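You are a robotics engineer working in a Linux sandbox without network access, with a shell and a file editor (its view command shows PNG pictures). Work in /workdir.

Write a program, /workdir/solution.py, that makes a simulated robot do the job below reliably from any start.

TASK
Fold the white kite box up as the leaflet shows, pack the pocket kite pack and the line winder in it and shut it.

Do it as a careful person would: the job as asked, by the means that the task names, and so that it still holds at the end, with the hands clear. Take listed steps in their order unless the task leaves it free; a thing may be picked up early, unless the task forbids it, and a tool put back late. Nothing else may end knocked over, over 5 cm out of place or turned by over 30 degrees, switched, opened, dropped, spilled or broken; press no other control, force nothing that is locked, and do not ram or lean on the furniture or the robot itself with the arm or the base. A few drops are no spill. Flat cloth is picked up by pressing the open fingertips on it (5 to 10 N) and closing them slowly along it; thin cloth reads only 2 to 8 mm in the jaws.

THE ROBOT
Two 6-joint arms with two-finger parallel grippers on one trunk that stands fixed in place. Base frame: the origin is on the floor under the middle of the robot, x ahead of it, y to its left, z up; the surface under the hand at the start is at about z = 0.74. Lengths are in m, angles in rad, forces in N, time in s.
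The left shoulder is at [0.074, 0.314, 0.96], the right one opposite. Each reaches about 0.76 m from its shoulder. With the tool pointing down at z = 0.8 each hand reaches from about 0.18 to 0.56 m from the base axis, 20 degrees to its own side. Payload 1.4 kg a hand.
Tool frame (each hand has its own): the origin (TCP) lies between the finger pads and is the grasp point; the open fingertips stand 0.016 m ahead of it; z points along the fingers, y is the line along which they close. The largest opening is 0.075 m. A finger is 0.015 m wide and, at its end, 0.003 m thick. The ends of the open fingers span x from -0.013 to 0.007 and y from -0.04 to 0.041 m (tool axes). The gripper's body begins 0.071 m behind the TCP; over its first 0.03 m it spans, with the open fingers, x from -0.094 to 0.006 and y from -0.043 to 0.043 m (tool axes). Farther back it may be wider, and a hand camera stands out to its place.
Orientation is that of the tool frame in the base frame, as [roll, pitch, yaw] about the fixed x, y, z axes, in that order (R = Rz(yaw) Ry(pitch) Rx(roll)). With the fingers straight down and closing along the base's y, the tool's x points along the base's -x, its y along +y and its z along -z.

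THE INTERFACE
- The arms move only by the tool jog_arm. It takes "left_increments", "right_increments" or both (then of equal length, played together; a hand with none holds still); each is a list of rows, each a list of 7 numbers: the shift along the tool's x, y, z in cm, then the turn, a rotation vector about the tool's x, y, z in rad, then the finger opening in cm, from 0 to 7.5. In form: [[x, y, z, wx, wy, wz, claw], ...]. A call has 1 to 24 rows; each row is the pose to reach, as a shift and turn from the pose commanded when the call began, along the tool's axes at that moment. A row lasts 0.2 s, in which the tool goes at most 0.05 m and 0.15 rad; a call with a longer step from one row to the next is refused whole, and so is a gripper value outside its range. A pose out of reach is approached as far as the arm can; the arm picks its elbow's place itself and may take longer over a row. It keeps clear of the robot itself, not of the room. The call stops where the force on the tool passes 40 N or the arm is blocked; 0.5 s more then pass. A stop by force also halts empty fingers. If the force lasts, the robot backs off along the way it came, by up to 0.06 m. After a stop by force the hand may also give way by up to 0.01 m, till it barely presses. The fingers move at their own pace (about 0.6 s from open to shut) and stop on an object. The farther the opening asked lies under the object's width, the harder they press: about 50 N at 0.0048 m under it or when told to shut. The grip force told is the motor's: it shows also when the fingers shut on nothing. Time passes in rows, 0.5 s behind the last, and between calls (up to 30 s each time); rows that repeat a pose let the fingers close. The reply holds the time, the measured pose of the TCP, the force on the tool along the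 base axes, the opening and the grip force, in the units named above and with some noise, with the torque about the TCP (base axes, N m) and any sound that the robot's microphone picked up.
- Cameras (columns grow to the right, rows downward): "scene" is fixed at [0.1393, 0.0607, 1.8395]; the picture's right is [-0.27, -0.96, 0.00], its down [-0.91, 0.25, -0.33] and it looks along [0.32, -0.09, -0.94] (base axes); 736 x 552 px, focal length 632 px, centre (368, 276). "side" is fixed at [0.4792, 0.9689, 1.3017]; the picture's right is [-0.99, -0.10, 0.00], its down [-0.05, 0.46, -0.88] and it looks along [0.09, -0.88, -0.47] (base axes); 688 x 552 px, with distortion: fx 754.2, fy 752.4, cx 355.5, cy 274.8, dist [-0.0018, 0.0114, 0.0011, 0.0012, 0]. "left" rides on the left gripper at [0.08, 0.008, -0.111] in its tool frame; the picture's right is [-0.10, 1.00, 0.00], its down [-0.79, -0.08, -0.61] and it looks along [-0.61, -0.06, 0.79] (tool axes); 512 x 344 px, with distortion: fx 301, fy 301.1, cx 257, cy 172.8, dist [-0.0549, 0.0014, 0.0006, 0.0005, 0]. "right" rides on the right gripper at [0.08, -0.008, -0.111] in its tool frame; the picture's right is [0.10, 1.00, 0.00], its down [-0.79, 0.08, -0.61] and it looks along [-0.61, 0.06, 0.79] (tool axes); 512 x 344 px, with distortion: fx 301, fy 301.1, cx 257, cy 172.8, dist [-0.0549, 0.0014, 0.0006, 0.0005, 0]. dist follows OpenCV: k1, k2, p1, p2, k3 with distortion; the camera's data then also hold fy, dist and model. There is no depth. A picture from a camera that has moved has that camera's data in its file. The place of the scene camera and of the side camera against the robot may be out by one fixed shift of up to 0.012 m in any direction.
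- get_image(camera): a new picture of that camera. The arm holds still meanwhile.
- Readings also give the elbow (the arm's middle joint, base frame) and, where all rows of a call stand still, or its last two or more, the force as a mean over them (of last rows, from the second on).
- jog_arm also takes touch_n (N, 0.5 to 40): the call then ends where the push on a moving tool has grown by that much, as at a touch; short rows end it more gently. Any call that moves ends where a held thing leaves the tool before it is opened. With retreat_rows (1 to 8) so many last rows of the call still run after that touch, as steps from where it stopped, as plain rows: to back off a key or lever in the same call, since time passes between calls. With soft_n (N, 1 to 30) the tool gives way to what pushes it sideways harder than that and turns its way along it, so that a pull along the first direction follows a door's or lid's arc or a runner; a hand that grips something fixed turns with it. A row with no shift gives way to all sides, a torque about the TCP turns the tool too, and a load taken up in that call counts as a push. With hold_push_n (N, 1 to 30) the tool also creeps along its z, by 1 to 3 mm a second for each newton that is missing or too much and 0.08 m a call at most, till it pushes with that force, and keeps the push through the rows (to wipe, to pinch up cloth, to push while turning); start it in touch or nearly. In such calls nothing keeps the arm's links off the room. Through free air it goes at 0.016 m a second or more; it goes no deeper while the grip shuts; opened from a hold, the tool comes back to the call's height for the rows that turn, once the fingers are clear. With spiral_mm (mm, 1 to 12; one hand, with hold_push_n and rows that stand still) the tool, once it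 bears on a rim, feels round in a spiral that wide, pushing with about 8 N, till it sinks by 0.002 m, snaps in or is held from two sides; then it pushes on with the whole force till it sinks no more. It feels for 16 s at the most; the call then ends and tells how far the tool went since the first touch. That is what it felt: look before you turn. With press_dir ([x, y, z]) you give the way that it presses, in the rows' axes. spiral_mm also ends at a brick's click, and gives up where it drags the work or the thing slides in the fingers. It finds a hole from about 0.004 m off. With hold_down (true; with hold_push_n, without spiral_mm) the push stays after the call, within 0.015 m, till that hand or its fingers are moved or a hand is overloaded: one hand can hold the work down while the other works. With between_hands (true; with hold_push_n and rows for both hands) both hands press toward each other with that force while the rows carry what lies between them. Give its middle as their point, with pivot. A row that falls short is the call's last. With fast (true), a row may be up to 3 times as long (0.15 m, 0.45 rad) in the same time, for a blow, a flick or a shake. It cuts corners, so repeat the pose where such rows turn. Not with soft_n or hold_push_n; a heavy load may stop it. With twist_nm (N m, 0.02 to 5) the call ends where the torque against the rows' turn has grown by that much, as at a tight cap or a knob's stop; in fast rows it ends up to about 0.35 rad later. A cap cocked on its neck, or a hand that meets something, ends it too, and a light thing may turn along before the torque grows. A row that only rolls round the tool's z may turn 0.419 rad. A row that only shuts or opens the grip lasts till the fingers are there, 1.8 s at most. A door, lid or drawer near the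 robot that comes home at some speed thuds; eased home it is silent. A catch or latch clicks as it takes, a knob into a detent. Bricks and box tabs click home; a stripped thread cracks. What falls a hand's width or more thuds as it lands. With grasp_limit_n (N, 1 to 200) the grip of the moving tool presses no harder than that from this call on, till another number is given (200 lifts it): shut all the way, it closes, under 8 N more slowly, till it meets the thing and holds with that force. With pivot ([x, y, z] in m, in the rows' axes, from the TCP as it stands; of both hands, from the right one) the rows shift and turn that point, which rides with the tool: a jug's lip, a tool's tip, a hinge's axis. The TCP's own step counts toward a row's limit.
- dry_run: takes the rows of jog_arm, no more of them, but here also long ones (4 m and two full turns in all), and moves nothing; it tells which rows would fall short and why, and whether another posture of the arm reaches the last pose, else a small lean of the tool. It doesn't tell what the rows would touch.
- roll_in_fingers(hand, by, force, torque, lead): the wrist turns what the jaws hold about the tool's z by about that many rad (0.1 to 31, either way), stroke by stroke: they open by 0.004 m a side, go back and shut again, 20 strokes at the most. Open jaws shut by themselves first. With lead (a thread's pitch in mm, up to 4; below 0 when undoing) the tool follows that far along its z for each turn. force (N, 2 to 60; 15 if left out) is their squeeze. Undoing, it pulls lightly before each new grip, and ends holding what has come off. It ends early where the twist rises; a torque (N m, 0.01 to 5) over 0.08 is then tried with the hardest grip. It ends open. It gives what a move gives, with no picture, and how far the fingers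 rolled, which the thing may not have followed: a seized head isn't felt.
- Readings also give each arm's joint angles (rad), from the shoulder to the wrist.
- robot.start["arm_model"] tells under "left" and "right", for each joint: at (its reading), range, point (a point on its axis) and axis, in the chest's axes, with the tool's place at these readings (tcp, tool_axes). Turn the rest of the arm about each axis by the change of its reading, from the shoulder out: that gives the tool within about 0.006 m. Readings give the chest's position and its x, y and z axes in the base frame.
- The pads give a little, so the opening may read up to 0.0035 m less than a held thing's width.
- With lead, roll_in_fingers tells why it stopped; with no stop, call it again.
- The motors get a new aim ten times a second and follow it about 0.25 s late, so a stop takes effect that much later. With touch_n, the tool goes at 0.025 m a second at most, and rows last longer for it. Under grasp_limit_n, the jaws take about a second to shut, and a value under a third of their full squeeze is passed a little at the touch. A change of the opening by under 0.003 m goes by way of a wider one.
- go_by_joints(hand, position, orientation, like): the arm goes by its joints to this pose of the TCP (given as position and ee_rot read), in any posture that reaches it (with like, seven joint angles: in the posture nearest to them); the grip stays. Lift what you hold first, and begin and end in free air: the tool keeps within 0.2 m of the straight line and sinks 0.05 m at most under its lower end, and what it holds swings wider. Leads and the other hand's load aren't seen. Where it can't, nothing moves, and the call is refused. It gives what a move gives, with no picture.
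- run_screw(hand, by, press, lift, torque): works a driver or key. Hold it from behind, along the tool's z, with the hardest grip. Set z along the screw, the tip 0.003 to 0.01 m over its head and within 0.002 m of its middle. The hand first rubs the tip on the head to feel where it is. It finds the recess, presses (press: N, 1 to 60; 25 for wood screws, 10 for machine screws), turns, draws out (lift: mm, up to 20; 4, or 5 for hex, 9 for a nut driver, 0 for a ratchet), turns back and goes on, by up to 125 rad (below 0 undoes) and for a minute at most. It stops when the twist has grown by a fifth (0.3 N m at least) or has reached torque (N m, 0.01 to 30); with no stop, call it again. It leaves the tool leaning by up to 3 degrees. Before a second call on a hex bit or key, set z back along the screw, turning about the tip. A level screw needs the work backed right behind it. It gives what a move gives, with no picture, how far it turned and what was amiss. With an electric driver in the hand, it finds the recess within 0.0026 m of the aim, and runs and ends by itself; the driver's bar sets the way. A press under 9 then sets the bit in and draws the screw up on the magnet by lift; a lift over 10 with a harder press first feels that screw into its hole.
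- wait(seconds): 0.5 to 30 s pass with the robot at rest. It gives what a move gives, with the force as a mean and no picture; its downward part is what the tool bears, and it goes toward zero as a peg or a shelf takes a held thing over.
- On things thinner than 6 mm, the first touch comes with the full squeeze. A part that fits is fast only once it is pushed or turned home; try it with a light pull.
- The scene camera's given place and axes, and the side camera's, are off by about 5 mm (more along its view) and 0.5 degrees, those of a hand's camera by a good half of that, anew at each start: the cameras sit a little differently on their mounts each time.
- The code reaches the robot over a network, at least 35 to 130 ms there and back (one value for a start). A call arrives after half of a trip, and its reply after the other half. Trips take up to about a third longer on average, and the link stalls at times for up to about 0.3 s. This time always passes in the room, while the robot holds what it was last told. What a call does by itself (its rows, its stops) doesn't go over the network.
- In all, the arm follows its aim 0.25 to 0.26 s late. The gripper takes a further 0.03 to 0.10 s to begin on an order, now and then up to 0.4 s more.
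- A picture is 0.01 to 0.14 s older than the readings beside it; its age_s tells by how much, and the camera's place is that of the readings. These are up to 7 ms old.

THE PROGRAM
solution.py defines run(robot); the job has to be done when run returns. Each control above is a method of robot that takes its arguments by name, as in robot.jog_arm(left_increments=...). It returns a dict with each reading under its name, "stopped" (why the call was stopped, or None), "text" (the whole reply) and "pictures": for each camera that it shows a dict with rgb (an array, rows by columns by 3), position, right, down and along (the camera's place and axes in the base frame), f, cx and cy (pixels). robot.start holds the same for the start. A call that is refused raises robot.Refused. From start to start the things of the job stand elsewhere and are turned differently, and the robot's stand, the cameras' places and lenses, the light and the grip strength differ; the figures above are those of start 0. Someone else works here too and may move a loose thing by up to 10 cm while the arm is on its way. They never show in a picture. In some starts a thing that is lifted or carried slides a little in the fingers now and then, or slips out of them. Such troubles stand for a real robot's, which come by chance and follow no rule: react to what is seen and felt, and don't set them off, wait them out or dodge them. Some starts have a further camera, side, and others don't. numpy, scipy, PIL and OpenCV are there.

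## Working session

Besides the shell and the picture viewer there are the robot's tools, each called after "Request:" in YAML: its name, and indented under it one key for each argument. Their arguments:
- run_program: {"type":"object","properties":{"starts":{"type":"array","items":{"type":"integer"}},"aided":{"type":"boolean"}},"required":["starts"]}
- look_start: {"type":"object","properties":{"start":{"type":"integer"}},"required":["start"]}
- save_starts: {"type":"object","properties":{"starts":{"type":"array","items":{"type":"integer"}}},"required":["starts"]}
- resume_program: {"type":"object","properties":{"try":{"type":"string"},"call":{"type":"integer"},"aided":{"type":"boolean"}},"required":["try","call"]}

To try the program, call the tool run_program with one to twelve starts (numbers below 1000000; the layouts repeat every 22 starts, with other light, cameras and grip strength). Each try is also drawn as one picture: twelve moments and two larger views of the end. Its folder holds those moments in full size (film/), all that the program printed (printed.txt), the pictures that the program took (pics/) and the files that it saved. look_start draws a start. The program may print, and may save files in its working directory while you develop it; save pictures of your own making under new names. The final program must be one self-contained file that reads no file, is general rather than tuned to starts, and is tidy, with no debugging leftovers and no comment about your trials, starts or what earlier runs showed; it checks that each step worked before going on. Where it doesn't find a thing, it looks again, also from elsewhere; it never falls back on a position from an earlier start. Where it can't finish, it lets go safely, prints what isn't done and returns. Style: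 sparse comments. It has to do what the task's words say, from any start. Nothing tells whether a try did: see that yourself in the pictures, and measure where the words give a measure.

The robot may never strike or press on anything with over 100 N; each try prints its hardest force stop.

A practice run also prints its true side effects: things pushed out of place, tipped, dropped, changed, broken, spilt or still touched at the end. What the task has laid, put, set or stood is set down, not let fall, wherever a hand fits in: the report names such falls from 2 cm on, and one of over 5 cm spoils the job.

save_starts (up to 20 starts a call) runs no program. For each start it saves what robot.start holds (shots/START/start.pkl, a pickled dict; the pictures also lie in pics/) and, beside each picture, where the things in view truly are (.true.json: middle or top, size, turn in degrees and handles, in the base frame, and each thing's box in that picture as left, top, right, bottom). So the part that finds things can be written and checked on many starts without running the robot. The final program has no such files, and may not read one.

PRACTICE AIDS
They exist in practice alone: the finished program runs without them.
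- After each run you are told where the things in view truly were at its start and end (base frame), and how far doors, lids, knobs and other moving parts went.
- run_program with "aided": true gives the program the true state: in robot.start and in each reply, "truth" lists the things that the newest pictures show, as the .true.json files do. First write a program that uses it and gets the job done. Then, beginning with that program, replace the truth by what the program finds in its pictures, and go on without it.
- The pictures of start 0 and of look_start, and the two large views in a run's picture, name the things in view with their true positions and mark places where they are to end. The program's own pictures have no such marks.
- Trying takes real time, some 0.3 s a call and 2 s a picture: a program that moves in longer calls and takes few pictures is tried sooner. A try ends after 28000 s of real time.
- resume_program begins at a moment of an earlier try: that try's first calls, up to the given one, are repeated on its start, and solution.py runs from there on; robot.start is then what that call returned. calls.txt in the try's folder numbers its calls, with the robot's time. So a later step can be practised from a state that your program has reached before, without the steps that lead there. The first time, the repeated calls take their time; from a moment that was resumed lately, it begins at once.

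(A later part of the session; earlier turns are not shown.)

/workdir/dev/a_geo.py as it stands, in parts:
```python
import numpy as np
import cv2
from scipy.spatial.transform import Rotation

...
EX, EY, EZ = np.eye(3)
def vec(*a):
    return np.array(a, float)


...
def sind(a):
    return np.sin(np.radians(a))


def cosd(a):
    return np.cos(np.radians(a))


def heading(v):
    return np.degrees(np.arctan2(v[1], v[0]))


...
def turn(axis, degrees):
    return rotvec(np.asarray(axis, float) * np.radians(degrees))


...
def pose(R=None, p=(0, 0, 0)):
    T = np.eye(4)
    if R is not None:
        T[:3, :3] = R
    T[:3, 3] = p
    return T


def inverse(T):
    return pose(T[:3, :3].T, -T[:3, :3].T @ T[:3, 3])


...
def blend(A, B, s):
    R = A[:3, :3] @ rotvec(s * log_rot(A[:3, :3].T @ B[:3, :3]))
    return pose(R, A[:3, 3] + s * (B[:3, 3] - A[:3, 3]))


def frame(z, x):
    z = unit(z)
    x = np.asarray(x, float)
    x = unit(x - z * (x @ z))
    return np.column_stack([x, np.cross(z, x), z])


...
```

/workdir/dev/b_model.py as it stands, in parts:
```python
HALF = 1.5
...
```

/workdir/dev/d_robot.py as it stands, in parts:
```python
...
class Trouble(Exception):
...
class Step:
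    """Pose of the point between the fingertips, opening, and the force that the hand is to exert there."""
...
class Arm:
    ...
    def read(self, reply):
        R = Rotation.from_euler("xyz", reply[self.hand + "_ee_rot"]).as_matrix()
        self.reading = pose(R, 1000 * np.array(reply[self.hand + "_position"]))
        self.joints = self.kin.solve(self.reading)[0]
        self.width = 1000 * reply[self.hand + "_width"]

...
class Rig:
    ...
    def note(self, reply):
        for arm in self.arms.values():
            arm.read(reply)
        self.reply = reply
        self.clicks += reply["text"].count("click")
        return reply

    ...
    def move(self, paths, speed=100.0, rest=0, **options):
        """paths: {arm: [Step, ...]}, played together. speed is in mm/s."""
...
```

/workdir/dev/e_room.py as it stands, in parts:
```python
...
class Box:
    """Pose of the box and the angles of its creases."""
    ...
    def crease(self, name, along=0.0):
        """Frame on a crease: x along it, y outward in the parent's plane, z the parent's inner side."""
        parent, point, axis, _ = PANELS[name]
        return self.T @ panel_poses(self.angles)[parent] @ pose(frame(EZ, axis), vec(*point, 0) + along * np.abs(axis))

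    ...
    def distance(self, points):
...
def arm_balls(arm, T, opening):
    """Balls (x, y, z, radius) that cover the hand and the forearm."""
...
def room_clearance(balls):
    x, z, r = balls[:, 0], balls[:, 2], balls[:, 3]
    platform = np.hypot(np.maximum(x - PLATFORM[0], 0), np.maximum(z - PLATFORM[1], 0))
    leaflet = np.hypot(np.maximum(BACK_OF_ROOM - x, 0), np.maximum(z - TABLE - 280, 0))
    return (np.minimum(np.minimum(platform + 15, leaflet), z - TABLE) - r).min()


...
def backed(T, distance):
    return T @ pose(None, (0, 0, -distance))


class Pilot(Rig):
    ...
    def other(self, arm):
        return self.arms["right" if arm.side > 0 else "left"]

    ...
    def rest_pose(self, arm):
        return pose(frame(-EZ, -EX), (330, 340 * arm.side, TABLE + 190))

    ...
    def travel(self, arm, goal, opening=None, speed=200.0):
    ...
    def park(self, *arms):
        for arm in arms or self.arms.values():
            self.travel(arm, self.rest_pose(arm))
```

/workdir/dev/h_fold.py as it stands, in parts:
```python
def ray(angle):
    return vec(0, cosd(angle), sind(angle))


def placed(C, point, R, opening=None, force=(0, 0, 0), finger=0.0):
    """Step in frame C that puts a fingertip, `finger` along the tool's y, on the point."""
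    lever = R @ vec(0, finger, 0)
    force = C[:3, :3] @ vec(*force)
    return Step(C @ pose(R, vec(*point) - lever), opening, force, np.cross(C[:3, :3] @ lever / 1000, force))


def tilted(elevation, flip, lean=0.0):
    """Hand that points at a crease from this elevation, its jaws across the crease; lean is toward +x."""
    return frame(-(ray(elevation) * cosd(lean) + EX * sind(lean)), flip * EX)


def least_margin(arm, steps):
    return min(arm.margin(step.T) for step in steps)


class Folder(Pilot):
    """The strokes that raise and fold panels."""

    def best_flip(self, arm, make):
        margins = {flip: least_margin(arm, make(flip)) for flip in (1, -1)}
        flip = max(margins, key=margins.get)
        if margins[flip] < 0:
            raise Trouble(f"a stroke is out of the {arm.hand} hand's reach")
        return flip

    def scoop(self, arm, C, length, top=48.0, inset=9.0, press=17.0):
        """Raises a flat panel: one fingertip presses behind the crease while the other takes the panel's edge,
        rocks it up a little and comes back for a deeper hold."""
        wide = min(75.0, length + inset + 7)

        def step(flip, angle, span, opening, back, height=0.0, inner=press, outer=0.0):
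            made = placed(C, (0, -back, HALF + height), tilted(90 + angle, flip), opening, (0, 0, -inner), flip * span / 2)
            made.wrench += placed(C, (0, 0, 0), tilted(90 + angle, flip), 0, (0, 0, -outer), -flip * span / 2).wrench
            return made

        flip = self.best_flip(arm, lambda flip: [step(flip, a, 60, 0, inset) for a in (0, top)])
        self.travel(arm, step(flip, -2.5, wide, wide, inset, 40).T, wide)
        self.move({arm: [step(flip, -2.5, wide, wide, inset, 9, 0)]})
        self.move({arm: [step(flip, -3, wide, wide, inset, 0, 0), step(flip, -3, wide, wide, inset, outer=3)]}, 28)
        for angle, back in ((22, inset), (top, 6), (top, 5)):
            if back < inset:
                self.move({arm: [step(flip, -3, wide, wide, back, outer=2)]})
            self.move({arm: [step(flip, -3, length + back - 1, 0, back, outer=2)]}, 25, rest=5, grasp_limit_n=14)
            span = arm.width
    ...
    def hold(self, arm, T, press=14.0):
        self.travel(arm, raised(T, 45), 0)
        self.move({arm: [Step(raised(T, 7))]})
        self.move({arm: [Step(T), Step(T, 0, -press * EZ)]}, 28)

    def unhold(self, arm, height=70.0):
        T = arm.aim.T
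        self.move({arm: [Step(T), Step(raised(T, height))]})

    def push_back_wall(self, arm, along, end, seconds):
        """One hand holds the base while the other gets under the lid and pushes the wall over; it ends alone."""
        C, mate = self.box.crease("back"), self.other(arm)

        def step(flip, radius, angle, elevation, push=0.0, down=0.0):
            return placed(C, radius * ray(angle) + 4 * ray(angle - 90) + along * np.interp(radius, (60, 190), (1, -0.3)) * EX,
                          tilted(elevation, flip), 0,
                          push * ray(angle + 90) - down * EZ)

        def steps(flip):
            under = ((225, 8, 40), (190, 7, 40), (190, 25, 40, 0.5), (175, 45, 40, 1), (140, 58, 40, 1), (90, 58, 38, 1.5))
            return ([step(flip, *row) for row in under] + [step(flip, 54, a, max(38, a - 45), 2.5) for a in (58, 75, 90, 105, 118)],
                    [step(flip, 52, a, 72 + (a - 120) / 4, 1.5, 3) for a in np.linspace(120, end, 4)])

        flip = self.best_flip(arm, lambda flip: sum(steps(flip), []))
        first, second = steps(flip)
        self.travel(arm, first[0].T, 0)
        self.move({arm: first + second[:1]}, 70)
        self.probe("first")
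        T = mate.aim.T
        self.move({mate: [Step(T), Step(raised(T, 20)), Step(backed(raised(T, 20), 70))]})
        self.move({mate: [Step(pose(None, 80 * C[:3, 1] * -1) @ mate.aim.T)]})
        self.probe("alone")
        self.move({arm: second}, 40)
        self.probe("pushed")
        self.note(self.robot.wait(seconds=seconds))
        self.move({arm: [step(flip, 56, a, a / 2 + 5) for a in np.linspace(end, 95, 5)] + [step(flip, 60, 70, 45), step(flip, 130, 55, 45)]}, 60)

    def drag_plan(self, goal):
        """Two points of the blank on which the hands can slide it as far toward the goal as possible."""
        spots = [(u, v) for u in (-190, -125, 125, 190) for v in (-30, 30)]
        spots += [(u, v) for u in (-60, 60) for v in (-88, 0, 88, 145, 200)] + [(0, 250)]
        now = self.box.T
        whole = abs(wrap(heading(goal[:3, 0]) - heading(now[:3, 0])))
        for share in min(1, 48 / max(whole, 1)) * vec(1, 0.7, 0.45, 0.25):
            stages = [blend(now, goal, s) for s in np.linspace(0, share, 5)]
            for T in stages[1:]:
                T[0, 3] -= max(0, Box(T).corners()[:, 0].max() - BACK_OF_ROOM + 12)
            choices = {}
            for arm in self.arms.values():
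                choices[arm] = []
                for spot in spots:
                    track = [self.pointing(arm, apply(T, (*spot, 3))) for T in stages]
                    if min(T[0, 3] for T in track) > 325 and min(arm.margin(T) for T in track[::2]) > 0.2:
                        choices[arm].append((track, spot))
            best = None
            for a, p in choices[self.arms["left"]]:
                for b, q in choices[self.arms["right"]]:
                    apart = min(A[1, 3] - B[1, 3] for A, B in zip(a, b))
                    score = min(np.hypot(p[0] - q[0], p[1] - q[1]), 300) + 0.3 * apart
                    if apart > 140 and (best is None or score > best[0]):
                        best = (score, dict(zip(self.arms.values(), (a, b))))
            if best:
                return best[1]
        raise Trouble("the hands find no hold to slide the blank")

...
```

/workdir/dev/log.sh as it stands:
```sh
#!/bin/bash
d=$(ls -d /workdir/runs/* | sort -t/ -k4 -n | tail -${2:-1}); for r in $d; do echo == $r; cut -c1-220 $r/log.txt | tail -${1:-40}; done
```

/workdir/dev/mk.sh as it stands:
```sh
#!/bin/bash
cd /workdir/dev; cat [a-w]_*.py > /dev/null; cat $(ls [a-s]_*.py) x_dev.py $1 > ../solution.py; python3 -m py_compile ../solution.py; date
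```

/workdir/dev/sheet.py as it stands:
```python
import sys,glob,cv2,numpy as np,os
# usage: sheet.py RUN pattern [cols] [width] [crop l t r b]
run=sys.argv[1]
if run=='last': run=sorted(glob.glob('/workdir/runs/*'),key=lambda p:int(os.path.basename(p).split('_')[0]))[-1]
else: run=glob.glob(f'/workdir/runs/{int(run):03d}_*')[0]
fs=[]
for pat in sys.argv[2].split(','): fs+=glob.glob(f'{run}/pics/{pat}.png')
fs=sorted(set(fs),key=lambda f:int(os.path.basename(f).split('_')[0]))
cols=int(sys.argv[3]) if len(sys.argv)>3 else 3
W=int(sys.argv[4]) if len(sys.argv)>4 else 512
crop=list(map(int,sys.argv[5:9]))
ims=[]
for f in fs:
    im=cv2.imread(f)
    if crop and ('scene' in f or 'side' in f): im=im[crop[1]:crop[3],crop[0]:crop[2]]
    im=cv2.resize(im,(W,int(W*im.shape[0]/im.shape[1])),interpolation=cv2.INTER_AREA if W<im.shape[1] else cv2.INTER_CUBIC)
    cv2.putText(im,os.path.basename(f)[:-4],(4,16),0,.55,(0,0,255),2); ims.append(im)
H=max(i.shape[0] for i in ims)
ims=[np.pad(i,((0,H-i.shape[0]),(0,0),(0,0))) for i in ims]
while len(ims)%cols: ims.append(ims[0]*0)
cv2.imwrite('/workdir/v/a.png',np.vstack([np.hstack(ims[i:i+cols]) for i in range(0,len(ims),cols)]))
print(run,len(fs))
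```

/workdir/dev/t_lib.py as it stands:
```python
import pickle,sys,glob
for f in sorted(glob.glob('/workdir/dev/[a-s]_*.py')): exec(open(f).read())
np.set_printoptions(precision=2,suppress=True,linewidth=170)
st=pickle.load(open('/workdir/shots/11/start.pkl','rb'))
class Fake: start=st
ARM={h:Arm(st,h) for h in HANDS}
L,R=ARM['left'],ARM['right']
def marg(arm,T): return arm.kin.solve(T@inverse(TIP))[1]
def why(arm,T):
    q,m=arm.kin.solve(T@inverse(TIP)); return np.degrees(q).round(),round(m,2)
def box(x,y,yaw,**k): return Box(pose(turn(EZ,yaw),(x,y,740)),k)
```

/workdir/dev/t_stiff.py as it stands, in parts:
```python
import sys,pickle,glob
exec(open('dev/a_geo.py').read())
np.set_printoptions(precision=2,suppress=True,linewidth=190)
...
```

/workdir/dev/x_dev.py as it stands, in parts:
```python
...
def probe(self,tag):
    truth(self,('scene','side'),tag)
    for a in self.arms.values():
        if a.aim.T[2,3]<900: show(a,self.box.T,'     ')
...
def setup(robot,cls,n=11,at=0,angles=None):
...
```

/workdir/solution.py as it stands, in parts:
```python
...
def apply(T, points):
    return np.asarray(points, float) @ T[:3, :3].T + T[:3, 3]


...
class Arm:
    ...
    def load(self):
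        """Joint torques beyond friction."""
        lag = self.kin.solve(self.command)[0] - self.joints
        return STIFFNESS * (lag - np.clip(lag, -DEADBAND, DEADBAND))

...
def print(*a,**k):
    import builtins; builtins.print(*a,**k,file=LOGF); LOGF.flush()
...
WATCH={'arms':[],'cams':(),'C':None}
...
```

View /workdir/v/a.png

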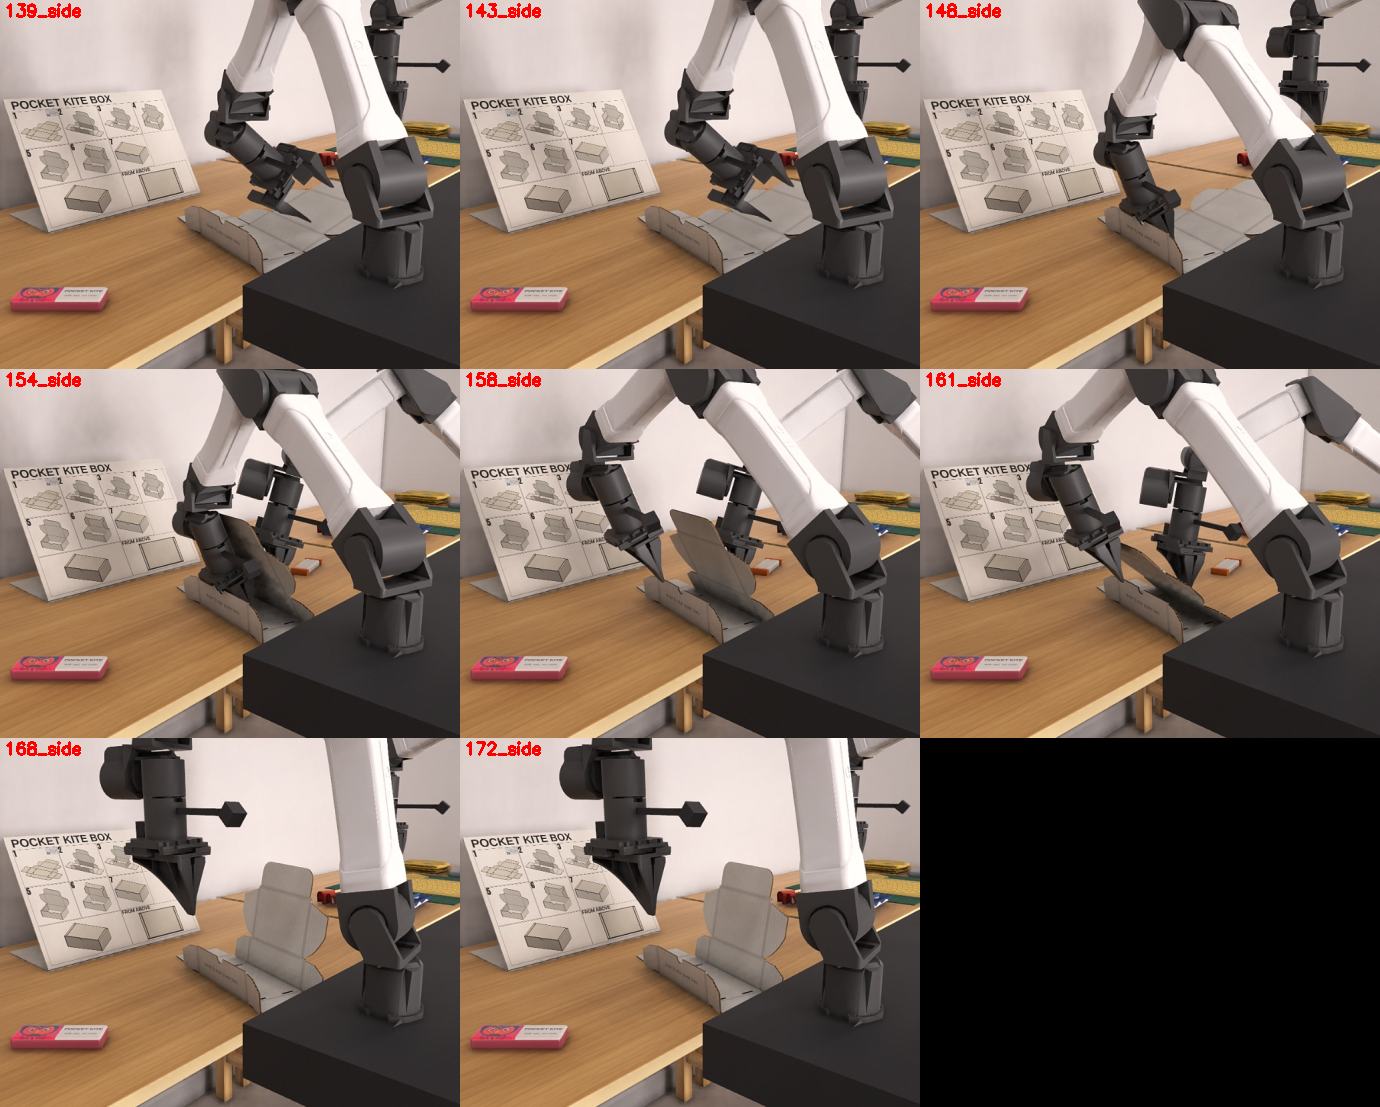

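```bash
cd /workdir/dev
python3 - <<'E'
s=open('h_fold.py').read()
a=s.index('    def best_flip('); b=s.index('    def scoop(')
s=s[:a]+'''    def ease(self, arm, steps):
        """Least distance of a stroke from the joints' limits and from the robot's own body."""
        margin = min(arm.margin(step.T) for step in steps)
        if margin < 0:
            return margin
        balls = np.vstack([arm_balls(arm, step.T, 0)[12:] for step in steps])
        return min(margin, (room_clearance(balls) + 3) / 60)

    def pick(self, make, *choices):
        """The first choice that is easy to reach, else the easiest; make gives its arm and steps."""
        ease, _, choice = max((min(self.ease(*make(*c)), 0.3), -i, c) for i, c in enumerate(product(*choices)))
        if ease < 0:
            raise Trouble("a stroke is out of reach")
        return choice

    def best_flip(self, arm, make):
        return self.pick(lambda flip: (arm, make(flip)), (1, -1))[0]

'''+s[b:]
a=s.index('def least_margin('); b=s.index('class Folder')
s=s[:a]+'''def leaning(azimuth, elevation, flip=1):
    """Hand whose wrist lies toward this azimuth from its fingertips; with flip 1 the camera is on top."""
    out = vec(cosd(azimuth), sind(azimuth), 0)
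    return frame(-out * cosd(elevation) - EZ * sind(elevation), flip * (EZ * cosd(elevation) - out * sind(elevation)))


'''+s[b:]
a=s.index('    def drag_plan(')
s=s[:a]+'''    def slide(self, goal):
        """Takes the box by its raised front wall and slides it."""
        start, angle = self.box.T, self.box.angle("front")
        grip = inverse(start) @ self.box.crease("front")

        def step(T, along, flip, lean, opening=0, radius=33.0):
            return placed(T @ grip, along * EX + radius * ray(angle), tilted(angle, flip, lean), opening)

        def track(arm, *hold):
            return arm, [step(blend(start, goal, s), *hold) for s in np.linspace(0, 1, 9)]

        arm, *hold = self.pick(track, self.arms.values(), (35, -35), (1, -1), (0, 20, -20))
        self.travel(arm, step(start, *hold, radius=90).T, 45)
        self.move({arm: [step(start, *hold, 45)]}, 70)
        self.move({arm: [step(start, *hold)]}, rest=5, grasp_limit_n=35)
        self.move({arm: track(arm, *hold)[1]}, 70, rest=2)
        self.move({arm: [step(goal, *hold, 30)]}, rest=3)
        self.move({arm: [step(goal, *hold, 30, 95)]})

    def fold_ear(self, arm, wall, side, end=152.0):
        """Pushes an ear round with the shut fingers, low down, so that the wall stays as it is."""
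        name, toward = (wall + " ear", side), 1 if wall == "front" else -1
        hinge = vec(90 * side, -56.5 * toward - 12 * toward * cosd(self.box.angle(wall)), 0)

        def step(angle, radius=36.0, gap=5.0, height=15.0):
            along, behind = vec(side * cosd(angle), toward * sind(angle), 0), vec(side * sind(angle), -toward * cosd(angle), 0)
            azimuth = heading(vec(side * cosd(swing := np.interp(angle, (0, 60, 150), (-10, 0, 30))), toward * sind(swing)))
            return Step(self.box.T @ pose(leaning(azimuth, 52), hinge + radius * along + gap * behind + height * EZ), 0)

        first = self.box.angle(name) - 8
        self.travel(arm, backed(step(first, 42, 10).T, 60), 0)
        self.move({arm: [step(first, 42, 10)] + [step(a) for a in np.linspace(first + 15, end, 10)]}, 60)
        self.probe("ear")
        self.note(self.robot.wait(seconds=4))
        self.move({arm: [step(a) for a in np.linspace(end, 75, 6)] + [Step(backed(step(70).T, 60))]}, 80)

'''+s[a:]
s=s.replace('''        self.probe("first")\n''','').replace('''        self.probe("alone")\n''','').replace("72 + (a - 120) / 4, 1.5, 3)","72 + (a - 120) / 4, 2.5, 3 + (a - 120) / 4)")
open('h_fold.py','w').write(s)
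s=open('a_geo.py').read()
s=s.replace("import numpy as np\nimport cv2\n","from itertools import product\n\nimport cv2\nimport numpy as np\n")
open('a_geo.py','w').write(s)
E
cat > e1.py <<'E'
def run(robot):
    job,L,R=setup(robot,Folder,at=140,angles={'front':85,'back':82})
    job.slide(pose(turn(EZ,-90),(400,0,740))); job.park(); job.probe('B')
    for s,arm in ((1,R),(-1,L)):
        mate=job.other(arm)
        job.hold(mate,job.box.T@pose(leaning(-90-s*50,68,1),(-s*30,0,3)))
        for w in ('front','back'):
            job.fold_ear(arm,w,s); job.probe('done')
        job.unhold(mate); job.park()
    job.probe('end')
E
./mk.sh e1.py
```

```text
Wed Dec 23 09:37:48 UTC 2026
```

Request:
resume_program:
  try: "031_start11"
  call: 140
  aided: true

```text
start 11: the program crashed; ended at 256 s after 4 calls; force stops 0; side effects: none; picture: runs/032_start11/film.png
truly, at the start (base frame, m): white kite box middle [0.427, 0.127, 0.741], turned -88.0 degrees; pocket kite pack middle [0.482, 0.465, 0.749], turned -140.0 degrees; white kite box inside top [0.431, 0.127, 0.743], turned -88.0 degrees; line winder middle [0.51, -0.203, 0.748], turned 90.0 degrees; white kite box left inner wall middle [0.419, 0.315, 0.741], turned to 0.0 degrees (shut 90.0, open 0.0); white kite box left wall top middle [0.421, 0.282, 0.741], turned to 0.0 degrees (shut 90.0, open 0.0); white kite box left front ear middle [0.338, 0.238, 0.741], turned to -0.0 degrees (shut 90.0, open 0.0); white kite box left outer wall middle [0.422, 0.25, 0.741], turned to -0.0 degrees (shut 90.0, open 0.0); white kite box right inner wall middle [0.435, -0.061, 0.741], turned to 0.0 degrees (shut 90.0, open 0.0)
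truly, at the end (base frame, m): white kite box middle [0.428, 0.101, 0.741], turned 162.0 degrees; pocket kite pack middle [0.482, 0.465, 0.749], turned -140.0 degrees; white kite box inside top [0.427, 0.097, 0.743], turned 162.0 degrees; line winder middle [0.506, -0.227, 0.748], turned 104.0 degrees; white kite box right front ear middle [0.339, 0.196, 0.769], turned to -9.6 degrees (shut 90.0, open 0.0); white kite box front wall middle [0.446, 0.157, 0.771], turned to 85.4 degrees (shut 90.0, open 0.0); white kite box right wall top middle [0.28, 0.149, 0.742], turned to 0.1 degrees (shut 90.0, open 0.0); white kite box right inner wall middle [0.249, 0.159, 0.742], turned to -0.0 degrees (shut 90.0, open 0.0); white kite box right outer wall middle [0.311, 0.139, 0.741], turned to -0.0 degrees (shut 90.0, open 0.0); white kite box right lid wing middle [0.306, 0.063, 0.855], turned to -0.3 degrees (shut 90.0, open 0.0); white kite box right back ear middle [0.3, 0.079, 0.769], turned to -1.0 degrees (shut 90.0, open 0.0); white kite box tuck flap middle [0.401, 0.019, 0.934], turned to -0.7 degrees (shut 90.0, open 0.0); white kite box lid middle [0.405, 0.031, 0.854], turned to -0.5 degrees (shut 90.0, open 0.0); white kite box back wall middle [0.409, 0.043, 0.771], turned to 81.6 degrees (shut 90.0, open 0.0); white kite box left front ear middle [0.556, 0.125, 0.769], turned to -9.6 degrees (shut 90.0, open 0.0); white kite box left lid wing middle [0.503, -0.001, 0.855], turned to 0.2 degrees (shut 90.0, open 0.0)
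truly, parts that move: white kite box left inner wall turns from 90 (shut) to 0 (open) degrees: 0 at the start, 0 to 0 on the way, 0 at the end; white kite box left wall top turns from 90 (shut) to 0 (open) degrees: 0 at the start, 0 to 0 on the way, -0 at the end; white kite box left front ear turns from 90 (shut) to 0 (open) degrees: -0 at the start, -9.7 to -0 on the way, -9.6 at the end; white kite box left outer wall turns from 90 (shut) to 0 (open) degrees: -0 at the start, -0 to 0.1 on the way, 0.1 at the end; white kite box right inner wall turns from 90 (shut) to 0 (open) degrees: 0 at the start, 0 to 0 on the way, -0 at the end; white kite box right back ear turns from 90 (shut) to 0 (open) degrees: 0.6 at the start, -8.1 to 0.6 on the way, -1 at the end; white kite box right lid wing turns from 90 (shut) to 0 (open) degrees: -0.3 at the start, -0.3 to -0.3 on the way, -0.3 at the end; white kite box right outer wall turns from 90 (shut) to 0 (open) degrees: -0 at the start, -0 to 0.1 on the way, -0 at the end
Traceback (most recent call last):
  File "solution.py", line 884, in run
    job.slide(pose(turn(EZ,-90),(400,0,740))); job.park(); job.probe('B')
    ~~~~~~~~~^^^^^^^^^^^^^^^^^^^^^^^^^^^^^^^^
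  File "solution.py", line 744, in slide
    arm, *hold = self.pick(track, self.arms.values(), (35, -35), (1, -1), (0, 20, -20))
                 ~~~~~~~~~^^^^^^^^^^^^^^^^^^^^^^^^^^^^^^^^^^^^^^^^^^^^^^^^^^^^^^^^^^^^^
  File "solution.py", line 642, in pick
    raise Trouble("a stroke is out of reach")
<run_path>.Trouble: a stroke is out of reach
```

```bash
cd /workdir; dev/log.sh 70 | cut -c1-170; python3 dev/sheet.py last '*scene' 4 360 180 100 560 420
```

```text
== /workdir/runs/032_start11
144  [428.0, 101.0] 162 front=85 back=82 fe+=-10 fe-=-10
/workdir/runs/032_start11 2
```

```bash
cd /workdir/dev && python3 - <<'E'
s=open('h_fold.py').read()
s=s.replace('''        def track(arm, *hold):
            return arm, [step(blend(start, goal, s), *hold) for s in np.linspace(0, 1, 9)]

        arm, *hold = self.pick(track, self.arms.values(), (35, -35), (1, -1), (0, 20, -20))
''','''        def track(share, arm, *hold):
            return arm, [step(blend(start, goal, s), *hold) for s in np.linspace(0, share, 7)]

        share, arm, *hold = self.pick(track, (1, 0.7, 0.45), self.arms.values(), (35, -35), (1, -1), (0, 20, -20), enough=0.15)
        end = blend(start, goal, share)
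        self.park(self.other(arm))
''').replace("self.move({arm: track(arm, *hold)[1]}, 70, rest=2)\n        self.move({arm: [step(goal, *hold, 30)]}, rest=3)\n        self.move({arm: [step(goal, *hold, 30, 95)]})",
"self.move({arm: track(share, arm, *hold)[1]}, 70, rest=2)\n        self.box.T = end\n        self.move({arm: [step(end, *hold, 30)]}, rest=3)\n        self.move({arm: [step(end, *hold, 30, 95)]})\n        return share == 1")
s=s.replace("def pick(self, make, *choices):","def pick(self, make, *choices, enough=0.3):").replace("*make(*c)), 0.3)","*make(*c)), enough)")
open('h_fold.py','w').write(s)
s=open('e_room.py').read()
s=s.replace('''            self.travel(arm, self.rest_pose(arm))''','''            if not np.allclose(arm.aim.T, self.rest_pose(arm)):
                self.travel(arm, self.rest_pose(arm))''')
open('e_room.py','w').write(s)
E
cat > dry.py <<'E'
# usage: dry.py x y yaw   -- runs solution.py on a perfect arm, no physics
import sys,pickle,os,runpy,time,numpy as np
from scipy.spatial.transform import Rotation as Ro
os.makedirs('/tmp/dry',exist_ok=True); os.chdir('/tmp/dry')
x,y,yaw=map(float,sys.argv[1:4])
class Fake:
    Refused=RuntimeError
    def __init__(s):
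        s.start=pickle.load(open('/workdir/shots/11/start.pkl','rb')); s.r={k:v for k,v in s.start.items() if k.startswith(('left_','right_'))}; s.r.update(text='',stopped=None); s.first=True; s.t=0
    def jog_arm(s,**k):
        for h in ('left','right'):
            rows=k.get(h+'_increments')
            if not rows: continue
            a=np.array([[0]*7]+rows); st=np.linalg.norm(np.diff(a[:,:3],axis=0),axis=1).max(); assert st<5,st
            R=Ro.from_euler('xyz',s.r[h+'_ee_rot']); l=rows[-1]
            s.r[h+'_position']=list(np.array(s.r[h+'_position'])+R.apply(l[:3])/100); s.r[h+'_ee_rot']=list((R*Ro.from_rotvec(l[3:6])).as_euler('xyz')); s.r[h+'_width']=max(l[6]/100,.0025)
        return dict(s.r)
    def go_by_joints(s,hand,position,orientation):
        s.r[hand+'_position']=position; s.r[hand+'_ee_rot']=orientation; return dict(s.r)
    def wait(s,seconds): return dict(s.r)
    def get_image(s,camera):
        t=[dict(name='white kite box',yaw=yaw,centre=[x/1000,y/1000,.74],tilt=0)] if s.first else []
        s.first=False; return {'truth':t}
t=time.process_time()
try: runpy.run_path('/workdir/solution.py')['run'](Fake())
finally: print(''.join(l for l in open('log.txt') if not l.startswith('   '))[-1500:],'cpu',round(time.process_time()-t,1))
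E
sed -i "s/job.slide(pose(turn(EZ,-90),(400,0,740))); job.park()/\n    while not job.slide(pose(turn(EZ,-90),(400,0,740))): truth(job)\n    job.park()/" e1.py; ./mk.sh e1.py; python3 dry.py 428 101 162 2>&1 | tail -30
```

```text
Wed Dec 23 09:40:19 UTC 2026
144  [428.0, 101.0] 162 front=85 back=82
152  [408.0, 30.0] -122 front=85 back=82
164 B [400.0, 0.0] -90 front=85 back=82
 cpu 2.2
Traceback (most recent call last):
  File "/workdir/dev/dry.py", line 25, in <module>
    try: runpy.run_path('/workdir/solution.py')['run'](Fake())
         ~~~~~~~~~~~~~~~~~~~~~~~~~~~~~~~~~~~~~~~~~~~~~^^^^^^^^
  File "/workdir/solution.py", line 894, in run
    job.hold(mate,job.box.T@pose(leaning(-90-s*50,68,1),(-s*30,0,3)))
    ~~~~~~~~^^^^^^^^^^^^^^^^^^^^^^^^^^^^^^^^^^^^^^^^^^^^^^^^^^^^^^^^^
  File "/workdir/solution.py", line 700, in hold
    self.travel(arm, raised(T, 45), 0)
    ~~~~~~~~~~~^^^^^^^^^^^^^^^^^^^^^^^
  File "/workdir/solution.py", line 589, in travel
    raise Trouble(f"a pose is out of the {arm.hand} hand's reach")
<run_path>.Trouble: a pose is out of the left hand's reach
```

```bash
cd /workdir/dev && sed -i "s/leaning(-90-s\*50,68,1),(-s\*30,0,3)/leaning(90+s*90,70,-1),(-s*42,-5,3)/" e1.py; ./mk.sh e1.py; python3 dry.py 428 101 162 2>&1 | tail -30
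```

```text
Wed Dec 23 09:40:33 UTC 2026
144  [428.0, 101.0] 162 front=85 back=82
152  [408.0, 30.0] -122 front=85 back=82
164 B [400.0, 0.0] -90 front=85 back=82
171 ear [400.0, 0.0] -90 front=85 back=82
175 done [400.0, 0.0] -90 front=85 back=82
out of reach right -0.5
179 ear [400.0, 0.0] -90 front=85 back=82
out of reach right -0.5
183 done [400.0, 0.0] -90 front=85 back=82
193 ear [400.0, 0.0] -90 front=85 back=82
197 done [400.0, 0.0] -90 front=85 back=82
out of reach left -0.5
201 ear [400.0, 0.0] -90 front=85 back=82
out of reach left -0.5
205 done [400.0, 0.0] -90 front=85 back=82
210 end [400.0, 0.0] -90 front=85 back=82
 cpu 3.1
```

```bash
cd /workdir/dev && cat >> t_lib.py <<'E'
def skin(width=0):
    """points on the gripper, fingertip frame"""
    pts=[]
    prof=[(0,-7,8,3),(-35,-30,9,7.5),(-72,-58,9,24),(-91,-94,9,24)]
    for z in np.arange(0,-92,-7.):
        x0,x1,t=[np.interp(-z,[-p[0] for p in prof],[p[i] for p in prof]) for i in (1,2,3)]
        for x in np.linspace(x0,x1,4):
            for s in (1,-1): pts+=[(x,s*(width/2+t),z),(x,s*width/2,z)]
    pts+=[(x,y,z) for x in np.linspace(-94,7,6) for y in np.linspace(-45,45,5) for z in (-86,-115)]
    pts+=[(-44+34*cosd(a),34*sind(a),z) for a in range(0,360,45) for z in (-140,-170,-200,-230)]
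    pts+=[(88+x,y,-132+z) for x in (-22,22) for y in (-25,25) for z in (-22,22)]+[(x,0,-140) for x in (10,35,60)]
    return np.array(pts)
def gap(b,T,pts):
    P=apply(T,pts); return min(b.distance(P).min(),P[:,2].min()-740)
E
cat > /tmp/a.py <<'E'
exec(open('/workdir/dev/t_lib.py').read())
S=skin(); S=S[S[:,2]<-20]
for wall,toward in (('front',1),('back',-1)):
  print(wall)
  for th in (-12,30,70,110,152):
    b=Box(pose(turn(EZ,-90),(400,0,740)),{'front':87,'back':85,(wall+' ear',1):th+(6 if th>0 else 8)})
    if wall=='back': b.angles['front ear',1]=90
    p=vec(90,-56.5*toward,15)+36*vec(cosd(th),toward*sind(th),0)+2*vec(sind(th),-toward*cosd(th),0)
    res=[]
    for az in range(-75,61,15):
      for el in (45,55,65,75):
        for roll in range(0,360,30):
          T=b.T@pose(leaning(az,el)@turn(EZ,roll),p); m=marg(R,T)
          if m>.2: res.append((round(min(gap(b,T,S),7)),az,el,roll))
    top=max(res)[0]; print(th,top,end=': ')
    d={}
    for g,az,el,roll in res:
      if g>=min(top,4): d.setdefault(roll,[]).append((az,el))
    for roll,v in d.items(): print(f' r{roll}:',' '.join(f"e{el}[{min(a for a,e in v if e==el)},{max(a for a,e in v if e==el)}]" for el in (45,55,65,75) if any(e==el for a,e in v)),end=';')
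    print()
E
time python3 /tmp/a.py
```

```text
front
-12 7:  r60: e45[-75,-75] e55[-75,-75]; r90: e45[-75,-60] e55[-75,-60] e65[-75,-75]; r120: e45[-75,-45] e55[-75,-45] e65[-75,-60]; r150: e45[-75,-30] e55[-45,-45]; r270: e55[-75,-75]; r300: e45[-45,-45];
30 7:  r60: e45[-75,-75] e55[-75,-75] e65[-75,-75]; r90: e45[-75,-45] e55[-60,-45] e65[-60,-45]; r210: e45[-75,-75]; r240: e45[-75,-45] e55[-75,-60]; r270: e45[-75,-15] e55[-75,-30] e65[-60,-45]; r120: e45[-60,-30] e55[-45,-15] e65[-30,-30]; r300: e45[-45,0] e55[-45,-15] e65[-45,-30]; r150: e45[-30,0] e55[0,0]; r330: e55[-15,0];
70 7:  r210: e45[-75,-15] e55[-60,-60]; r240: e45[-60,0] e55[-60,-15] e65[-45,-45]; r270: e45[-60,0] e55[-45,-15] e65[-30,-30]; r300: e45[-45,15] e55[-45,15] e65[-15,0]; r120: e45[-15,-15]; r150: e45[-15,0]; r180: e45[-15,-15]; r330: e55[-15,30]; r0: e45[0,30] e55[0,15];
110 7:  r210: e45[-30,-15] e55[-30,-15] e65[-30,-30]; r240: e45[-30,0] e55[-15,-15]; r270: e45[-30,-30]; r300: e45[-30,0] e55[-15,15]; r330: e55[-15,15] e65[0,15]; r0: e45[0,15] e55[15,30] e65[15,30]; r180: e45[15,30]; r30: e55[30,30] e65[30,45];
152 7:  r210: e45[0,30] e55[15,45] e65[15,15]; r0: e45[15,15] e55[15,15]; r30: e55[30,45] e65[45,45]; r240: e75[45,45];
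back
-12 3:  r270: e45[-75,0] e55[0,0] e65[0,0] e75[0,0];
30 7:  r0: e45[15,30]; r270: e45[15,15] e55[30,30]; r300: e45[15,15]; r30: e55[30,45]; r330: e55[30,30];
70 7:  r210: e45[-45,-30]; r240: e45[-45,-30]; r270: e45[-30,0] e55[-15,0]; r300: e45[-30,30] e55[-30,0]; r330: e55[-15,0]; r0: e45[0,30] e55[0,30] e65[15,15]; r30: e55[30,30]; r60: e45[45,45];
110 7:  r270: e45[-30,-30] e65[-60,-60]; r180: e45[-45,-30]; r300: e45[-30,0] e55[-30,0] e65[-45,-30]; r150: e45[-30,0]; r120: e55[-15,-15] e65[-15,-15]; r330: e55[-15,-15] e65[-15,-15]; r0: e45[0,15] e55[0,15];
152 7:  r150: e45[-75,-30] e55[-45,-30]; r180: e45[-75,-75]; r240: e45[-75,-75] e55[-75,-75]; r120: e45[-30,-15] e55[-75,-15] e65[-60,-30]; r60: e65[-75,-75]; r90: e65[-75,-60] e75[-75,-45]; r210: e45[-60,-60]; r300: e45[-30,-30] e55[-45,-45];
real	0m14.464s
user	0m14.387s
sys	0m0.083s
```

```bash
cd /workdir/dev && python3 - <<'E'
s=open('h_fold.py').read()
a=s.index('    def fold_ear('); b=s.index('    def drag_plan(')
s=s[:a]+'''    def fold_ear(self, arm, wall, side, end=152.0):
        """Pushes an ear round with the shut fingers, low down, so that the wall stays as it is."""
        toward, roll, swing = (1, 0, (-10, 0, 18)) if wall == "front" else (-1, -60, (15, -3, -38))
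        hinge = vec(90 * side, -(56.5 + 15 * cosd(self.box.angle(wall))) * toward, 16)

        def step(angle, radius=36.0, gap=0.0, push=0.0):
            along, ahead = (vec(side * cosd(a), toward * sind(a), 0) for a in (angle, angle + 90))
            R = leaning(90 - side * (90 - np.interp(angle, (0, 60, 150), swing)), 50) @ turn(EZ, roll * side)
            gap += HALF + np.abs(ahead @ R) @ vec(7.5, 3, 0)
            return placed(self.box.T, hinge + radius * along - gap * ahead, R, 0, push * ahead)

        first = self.box.angle((wall + " ear", side))
        self.travel(arm, backed(step(first, 42, 12).T, 60), 0)
        self.move({arm: [step(first, 42, 10)] + [step(a, push=1) for a in np.linspace(first + 10, end, 10)]}, 60)
        self.probe("ear")
        self.note(self.robot.wait(seconds=4))
        self.move({arm: [step(a) for a in np.linspace(end, 75, 6)] + [Step(backed(step(70).T, 60))]}, 80)

'''+s[b:]
open('h_fold.py','w').write(s)
E
./mk.sh e1.py; python3 dry.py 428 101 162 2>&1 | tail -30
```

```text
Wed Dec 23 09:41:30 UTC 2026
144  [428.0, 101.0] 162 front=85 back=82
152  [408.0, 30.0] -122 front=85 back=82
164 B [400.0, 0.0] -90 front=85 back=82
171 ear [400.0, 0.0] -90 front=85 back=82
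175 done [400.0, 0.0] -90 front=85 back=82
179 ear [400.0, 0.0] -90 front=85 back=82
183 done [400.0, 0.0] -90 front=85 back=82
193 ear [400.0, 0.0] -90 front=85 back=82
197 done [400.0, 0.0] -90 front=85 back=82
201 ear [400.0, 0.0] -90 front=85 back=82
205 done [400.0, 0.0] -90 front=85 back=82
210 end [400.0, 0.0] -90 front=85 back=82
 cpu 3.1
```

Request:
resume_program:
  try: "031_start11"
  call: 140
  aided: true

```text
start 11: the program ran to its end; ended at 399 s after 70 calls; force stops 0; side effects: none; picture: runs/033_start11/film.png
truly, at the start (base frame, m): white kite box middle [0.427, 0.127, 0.741], turned -88.0 degrees; pocket kite pack middle [0.482, 0.465, 0.749], turned -140.0 degrees; white kite box inside top [0.431, 0.127, 0.743], turned -88.0 degrees; line winder middle [0.51, -0.203, 0.748], turned 90.0 degrees; white kite box left inner wall middle [0.419, 0.315, 0.741], turned to 0.0 degrees (shut 90.0, open 0.0); white kite box left wall top middle [0.421, 0.282, 0.741], turned to 0.0 degrees (shut 90.0, open 0.0); white kite box left front ear middle [0.338, 0.238, 0.741], turned to -0.0 degrees (shut 90.0, open 0.0); white kite box left outer wall middle [0.422, 0.25, 0.741], turned to -0.0 degrees (shut 90.0, open 0.0); white kite box right inner wall middle [0.435, -0.061, 0.741], turned to 0.0 degrees (shut 90.0, open 0.0)
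truly, at the end (base frame, m): white kite box middle [0.399, 0.001, 0.741], turned -91.0 degrees; pocket kite pack middle [0.482, 0.465, 0.749], turned -140.0 degrees; white kite box inside top [0.403, 0.001, 0.743], turned -91.0 degrees; line winder middle [0.506, -0.227, 0.748], turned 104.0 degrees; white kite box right inner wall middle [0.396, -0.187, 0.742], turned to -0.0 degrees (shut 90.0, open 0.0); white kite box left inner wall middle [0.401, 0.189, 0.742], turned to 0.0 degrees (shut 90.0, open 0.0); white kite box right wall top middle [0.396, -0.155, 0.742], turned to 0.1 degrees (shut 90.0, open 0.0); white kite box left wall top middle [0.401, 0.157, 0.742], turned to -0.0 degrees (shut 90.0, open 0.0); white kite box right lid wing middle [0.486, -0.104, 0.852], turned to -0.3 degrees (shut 90.0, open 0.0); white kite box right front ear middle [0.36, -0.088, 0.774], turned to 90.9 degrees (shut 90.0, open 0.0); white kite box right outer wall middle [0.397, -0.122, 0.742], turned to 0.0 degrees (shut 90.0, open 0.0); white kite box left lid wing middle [0.488, 0.104, 0.852], turned to 0.1 degrees (shut 90.0, open 0.0); white kite box left front ear middle [0.362, 0.093, 0.774], turned to 88.0 degrees (shut 90.0, open 0.0); white kite box left outer wall middle [0.4, 0.124, 0.742], turned to 0.1 degrees (shut 90.0, open 0.0); white kite box right back ear middle [0.438, -0.091, 0.775], turned to 85.0 degrees (shut 90.0, open 0.0); white kite box left back ear middle [0.44, 0.092, 0.775], turned to 86.4 degrees (shut 90.0, open 0.0)
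truly, parts that move: white kite box left inner wall turns from 90 (shut) to 0 (open) degrees: 0 at the start, 0 to 0 on the way, 0 at the end; white kite box left wall top turns from 90 (shut) to 0 (open) degrees: 0 at the start, 0 to 0 on the way, -0 at the end; white kite box left front ear turns from 90 (shut) to 0 (open) degrees: -0 at the start, -9.6 to 151.3 on the way, 88 at the end; white kite box left outer wall turns from 90 (shut) to 0 (open) degrees: -0 at the start, -0 to 0.1 on the way, 0.1 at the end; white kite box right inner wall turns from 90 (shut) to 0 (open) degrees: 0 at the start, 0 to 0 on the way, -0 at the end; white kite box right front ear turns from 90 (shut) to 0 (open) degrees: -9.6 at the start, -9.6 to 156.2 on the way, 90.9 at the end; white kite box front wall turns from 90 (shut) to 0 (open) degrees: 85.4 at the start, 78.2 to 86.6 on the way, 78.2 at the end; white kite box right wall top turns from 90 (shut) to 0 (open) degrees: 0.1 at the start, 0.1 to 0.1 on the way, 0.1 at the end
```

```bash
cd /workdir; dev/log.sh 70 | cut -c1-170; python3 dev/sheet.py last '*scene' 4 360 180 100 560 420
```

```text
== /workdir/runs/033_start11
144  [428.0, 101.0] 162 front=85 back=82 fe+=-10 fe-=-10
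152  [403.0, 33.0] -123 front=86 back=79 fe+=-10 fe-=-10
164 B [398.0, 1.0] -91 front=86 back=79 fe+=-10 fe-=-10
171 ear [399.0, 1.0] -91 front=78 back=78 fe+=156 fe-=-10
      l tip [-38.8  -3.6   7.8] aim [-42.  -6.   3.] F [  0.7   0.8 -16.6] w 0.0
      r tip [ 62.5 -36.2  16.7] aim [ 61.9 -34.8  16. ] F [-1.2 -0.1 -1. ] w 0.0
175 done [399.0, 1.0] -91 front=78 back=78 fe+=91 fe-=-10
      l tip [-38.8  -3.7   7.7] aim [-42.  -6.   3.] F [  0.9   1.  -16.8] w 0.0
      r tip [148.8 -26.7  61.1] aim [148.3 -25.1  62. ] F [ 0.1 -0.2  0.6] w 0.0
179 ear [399.0, 1.0] -91 front=78 back=71 fe+=91 be+=146 fe-=-10
      l tip [-38.8  -3.7   7.7] aim [-42.  -6.   3.] F [  0.9   1.  -16.8] w 0.0
      r tip [61.4 40.6 16.1] aim [60.1 39.3 16. ] F [-0.6  0.1 -0.2] w 0.0
183 done [399.0, 1.0] -91 front=78 back=70 fe+=91 be+=85 fe-=-10
      l tip [-38.8  -3.7   7.7] aim [-42.  -6.   3.] F [  0.9   1.  -16.8] w 0.0
      r tip [148.8  22.2  60.4] aim [148.2  24.   62. ] F [-0.   0.2  0.4] w 0.0
193 ear [399.0, 1.0] -91 front=78 back=70 fe+=91 be+=85 fe-=151
      l tip [-61.7 -37.4  16.3] aim [-61.8 -35.9  16. ] F [ 0.7 -0.2 -0.1] w 0.0
      r tip [38.7 -1.4  8.6] aim [42. -5.  3.] F [ -0.9   0.7 -16.9] w 0.0
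197 done [399.0, 1.0] -91 front=78 back=70 fe+=91 be+=85 fe-=88
      l tip [-148.4  -25.9   62.5] aim [-148.3  -27.1   62. ] F [-0.2 -0.   0. ] w 0.0
      r tip [38.7 -1.4  8.6] aim [42. -5.  3.] F [ -0.9   0.7 -16.9] w 0.0
201 ear [399.0, 1.0] -91 front=78 back=74 fe+=91 be+=85 fe-=88 be-=149
      l tip [-62.2  41.   14.3] aim [-60.1  41.1  16. ] F [ 0.1 -0.4  0.9] w 0.0
      r tip [38.7 -1.4  8.6] aim [42. -5.  3.] F [ -0.8   0.7 -16.8] w 0.0
205 done [399.0, 1.0] -91 front=78 back=74 fe+=91 be+=85 fe-=88 be-=86
      l tip [-149.    25.8   59.8] aim [-148.2   25.8   62. ] F [0.1 0.3 0.3] w 0.0
      r tip [38.8 -1.5  8.4] aim [42. -5.  3.] F [ -1.1   1.  -17.2] w 0.0
210 end [399.0, 1.0] -91 front=78 back=74 fe+=91 be+=85 fe-=88 be-=86
/workdir/runs/033_start11 13
```

```bash
cd /workdir/dev
python3 - <<'E'
s=open('h_fold.py').read()
a=s.index('    def drag_plan(')
s=s[:a]+'''    def hold_base(self, arm, side):
        """Presses the base down near the side wall on this side."""
        self.hold(arm, placed(self.box.crease(("outer", side), -12), (0, -52, HALF + 2.5), tilted(76, side, 18 * side)).T)

    def roll_side(self, arm, side):
        """Sweeps a side wall up; one finger rolls its inner wall over the ears while the other backs it."""
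        C = self.box.crease(("outer", side), -8)

        def step(inner, outer=None, elevation=90.0, lean=20.0, force=(0, 0, 0), opening=None):
            inner = vec(0, *inner)
            outer = inner if outer is None else vec(0, *outer)
            if outer is not inner:
                elevation = heading((outer - inner)[1:]) + 90
            return placed(C, (inner + outer) / 2, tilted(elevation, side, lean * side),
                          np.linalg.norm(outer - inner) if opening is None else opening, force)

        def face(outer, roll, radius, gap=4.0):
            return (59 * ray(outer) + 6.8 * ray(outer + roll / 2) + radius * ray(outer + roll) + gap * ray(outer + roll - 90))[1:]

        def spread(a, b, count):
            return [step(*(vec(*p) + s * (vec(*q) - vec(*p)) for p, q in zip(a, b))) for s in np.linspace(0, 1, count + 1)[1:]]

        self.travel(arm, step((150, 22), None, 40, 0).T, 0)
        self.move({arm: [step((135, 6), None, 40, 0), step((130, 1.5), None, 40, 0, (0, 0, -1)), step((110, 1.5), None, 40, 0, (0, 0, -1))]}, 40)
        self.move({arm: [step(face(a, r, d), None, e, lean, ray(a + r + 90)) for a, r, d, e, lean in (
            (12, 22, 40, 40, 0), (30, 32, 37, 40, 5), (50, 40, 36, 42, 10), (70, 47, 35, 46, 15), (88, 55, 35, 52, 20))]}, 60)
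        top = face(88, 55, 35)
        track = [(top, top + (0.08, -0.06)), (face(90, 58, 35, 2), (19, 51)), (face(91, 90, 35, 2), (4, 41)), (face(91, 118, 37, 2), (2.5, 29)),
                 (face(90, 145, 39, 2), (2, 21)), (face(90, 165, 41, 2), (2, 18))]
        for a, b, count in zip(track, track[1:], (8, 4, 4, 4, 3)):
            self.move({arm: spread(a, b, count)}, 50)
            if count == 8 or b is track[2]:
                pass
            if b is track[2]:
                self.unhold(self.other(arm))
        self.move({arm: [step((-8.5, 18), (2, 18), opening=0)]}, rest=6, grasp_limit_n=40)
        self.move({arm: [step((-18, 18), (11, 18))]}, rest=3)
        self.move({arm: [step((-18, 90), (11, 90))]})

'''+s[a:]
s=s.replace("def scoop(self, arm, C, length, top=48.0,","def scoop(self, arm, C, length, top=48.0, flips=(1, -1),")
s=s.replace("flip = self.best_flip(arm, lambda flip: [step(flip, a, 60, 0, inset) for a in (0, top)])","flip, = self.pick(lambda flip: (arm, [step(flip, a, 60, 0, inset) for a in (0, top)]), flips)")
open('h_fold.py','w').write(s)
E
cat > e1.py <<'E'
def run(robot):
    job,L,R=setup(robot,Folder,at=210,angles={'front':78,'back':74,('front ear',1):91,('front ear',-1):88,('back ear',1):85,('back ear',-1):86})
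    s,arm=1,R
    print(job.scoop(arm,job.box.crease(('inner',s),-32),56.4,31,(s,))); job.probe('scooped')
    job.hold_base(job.other(arm),-s)
    WATCH.update(arms=[arm],cams=('scene','right'),C=job.box.crease(('outer',s)))
    job.roll_side(arm,s); WATCH.update(arms=[])
    job.park(); job.probe('end')
E
./mk.sh e1.py; python3 dry.py 400 0 -90 2>&1 | tail -8
```

```text
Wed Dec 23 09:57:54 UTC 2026
252  [400.0, 0.0] -90 front=78 back=74 fe+=91 be+=85 fe-=88 be-=86
255  [400.0, 0.0] -90 front=78 back=74 fe+=91 be+=85 fe-=88 be-=86
258  [400.0, 0.0] -90 front=78 back=74 fe+=91 be+=85 fe-=88 be-=86
261  [400.0, 0.0] -90 front=78 back=74 fe+=91 be+=85 fe-=88 be-=86
264  [400.0, 0.0] -90 front=78 back=74 fe+=91 be+=85 fe-=88 be-=86
267  [400.0, 0.0] -90 front=78 back=74 fe+=91 be+=85 fe-=88 be-=86
271 end [400.0, 0.0] -90 front=78 back=74 fe+=91 be+=85 fe-=88 be-=86
 cpu 1.4
```

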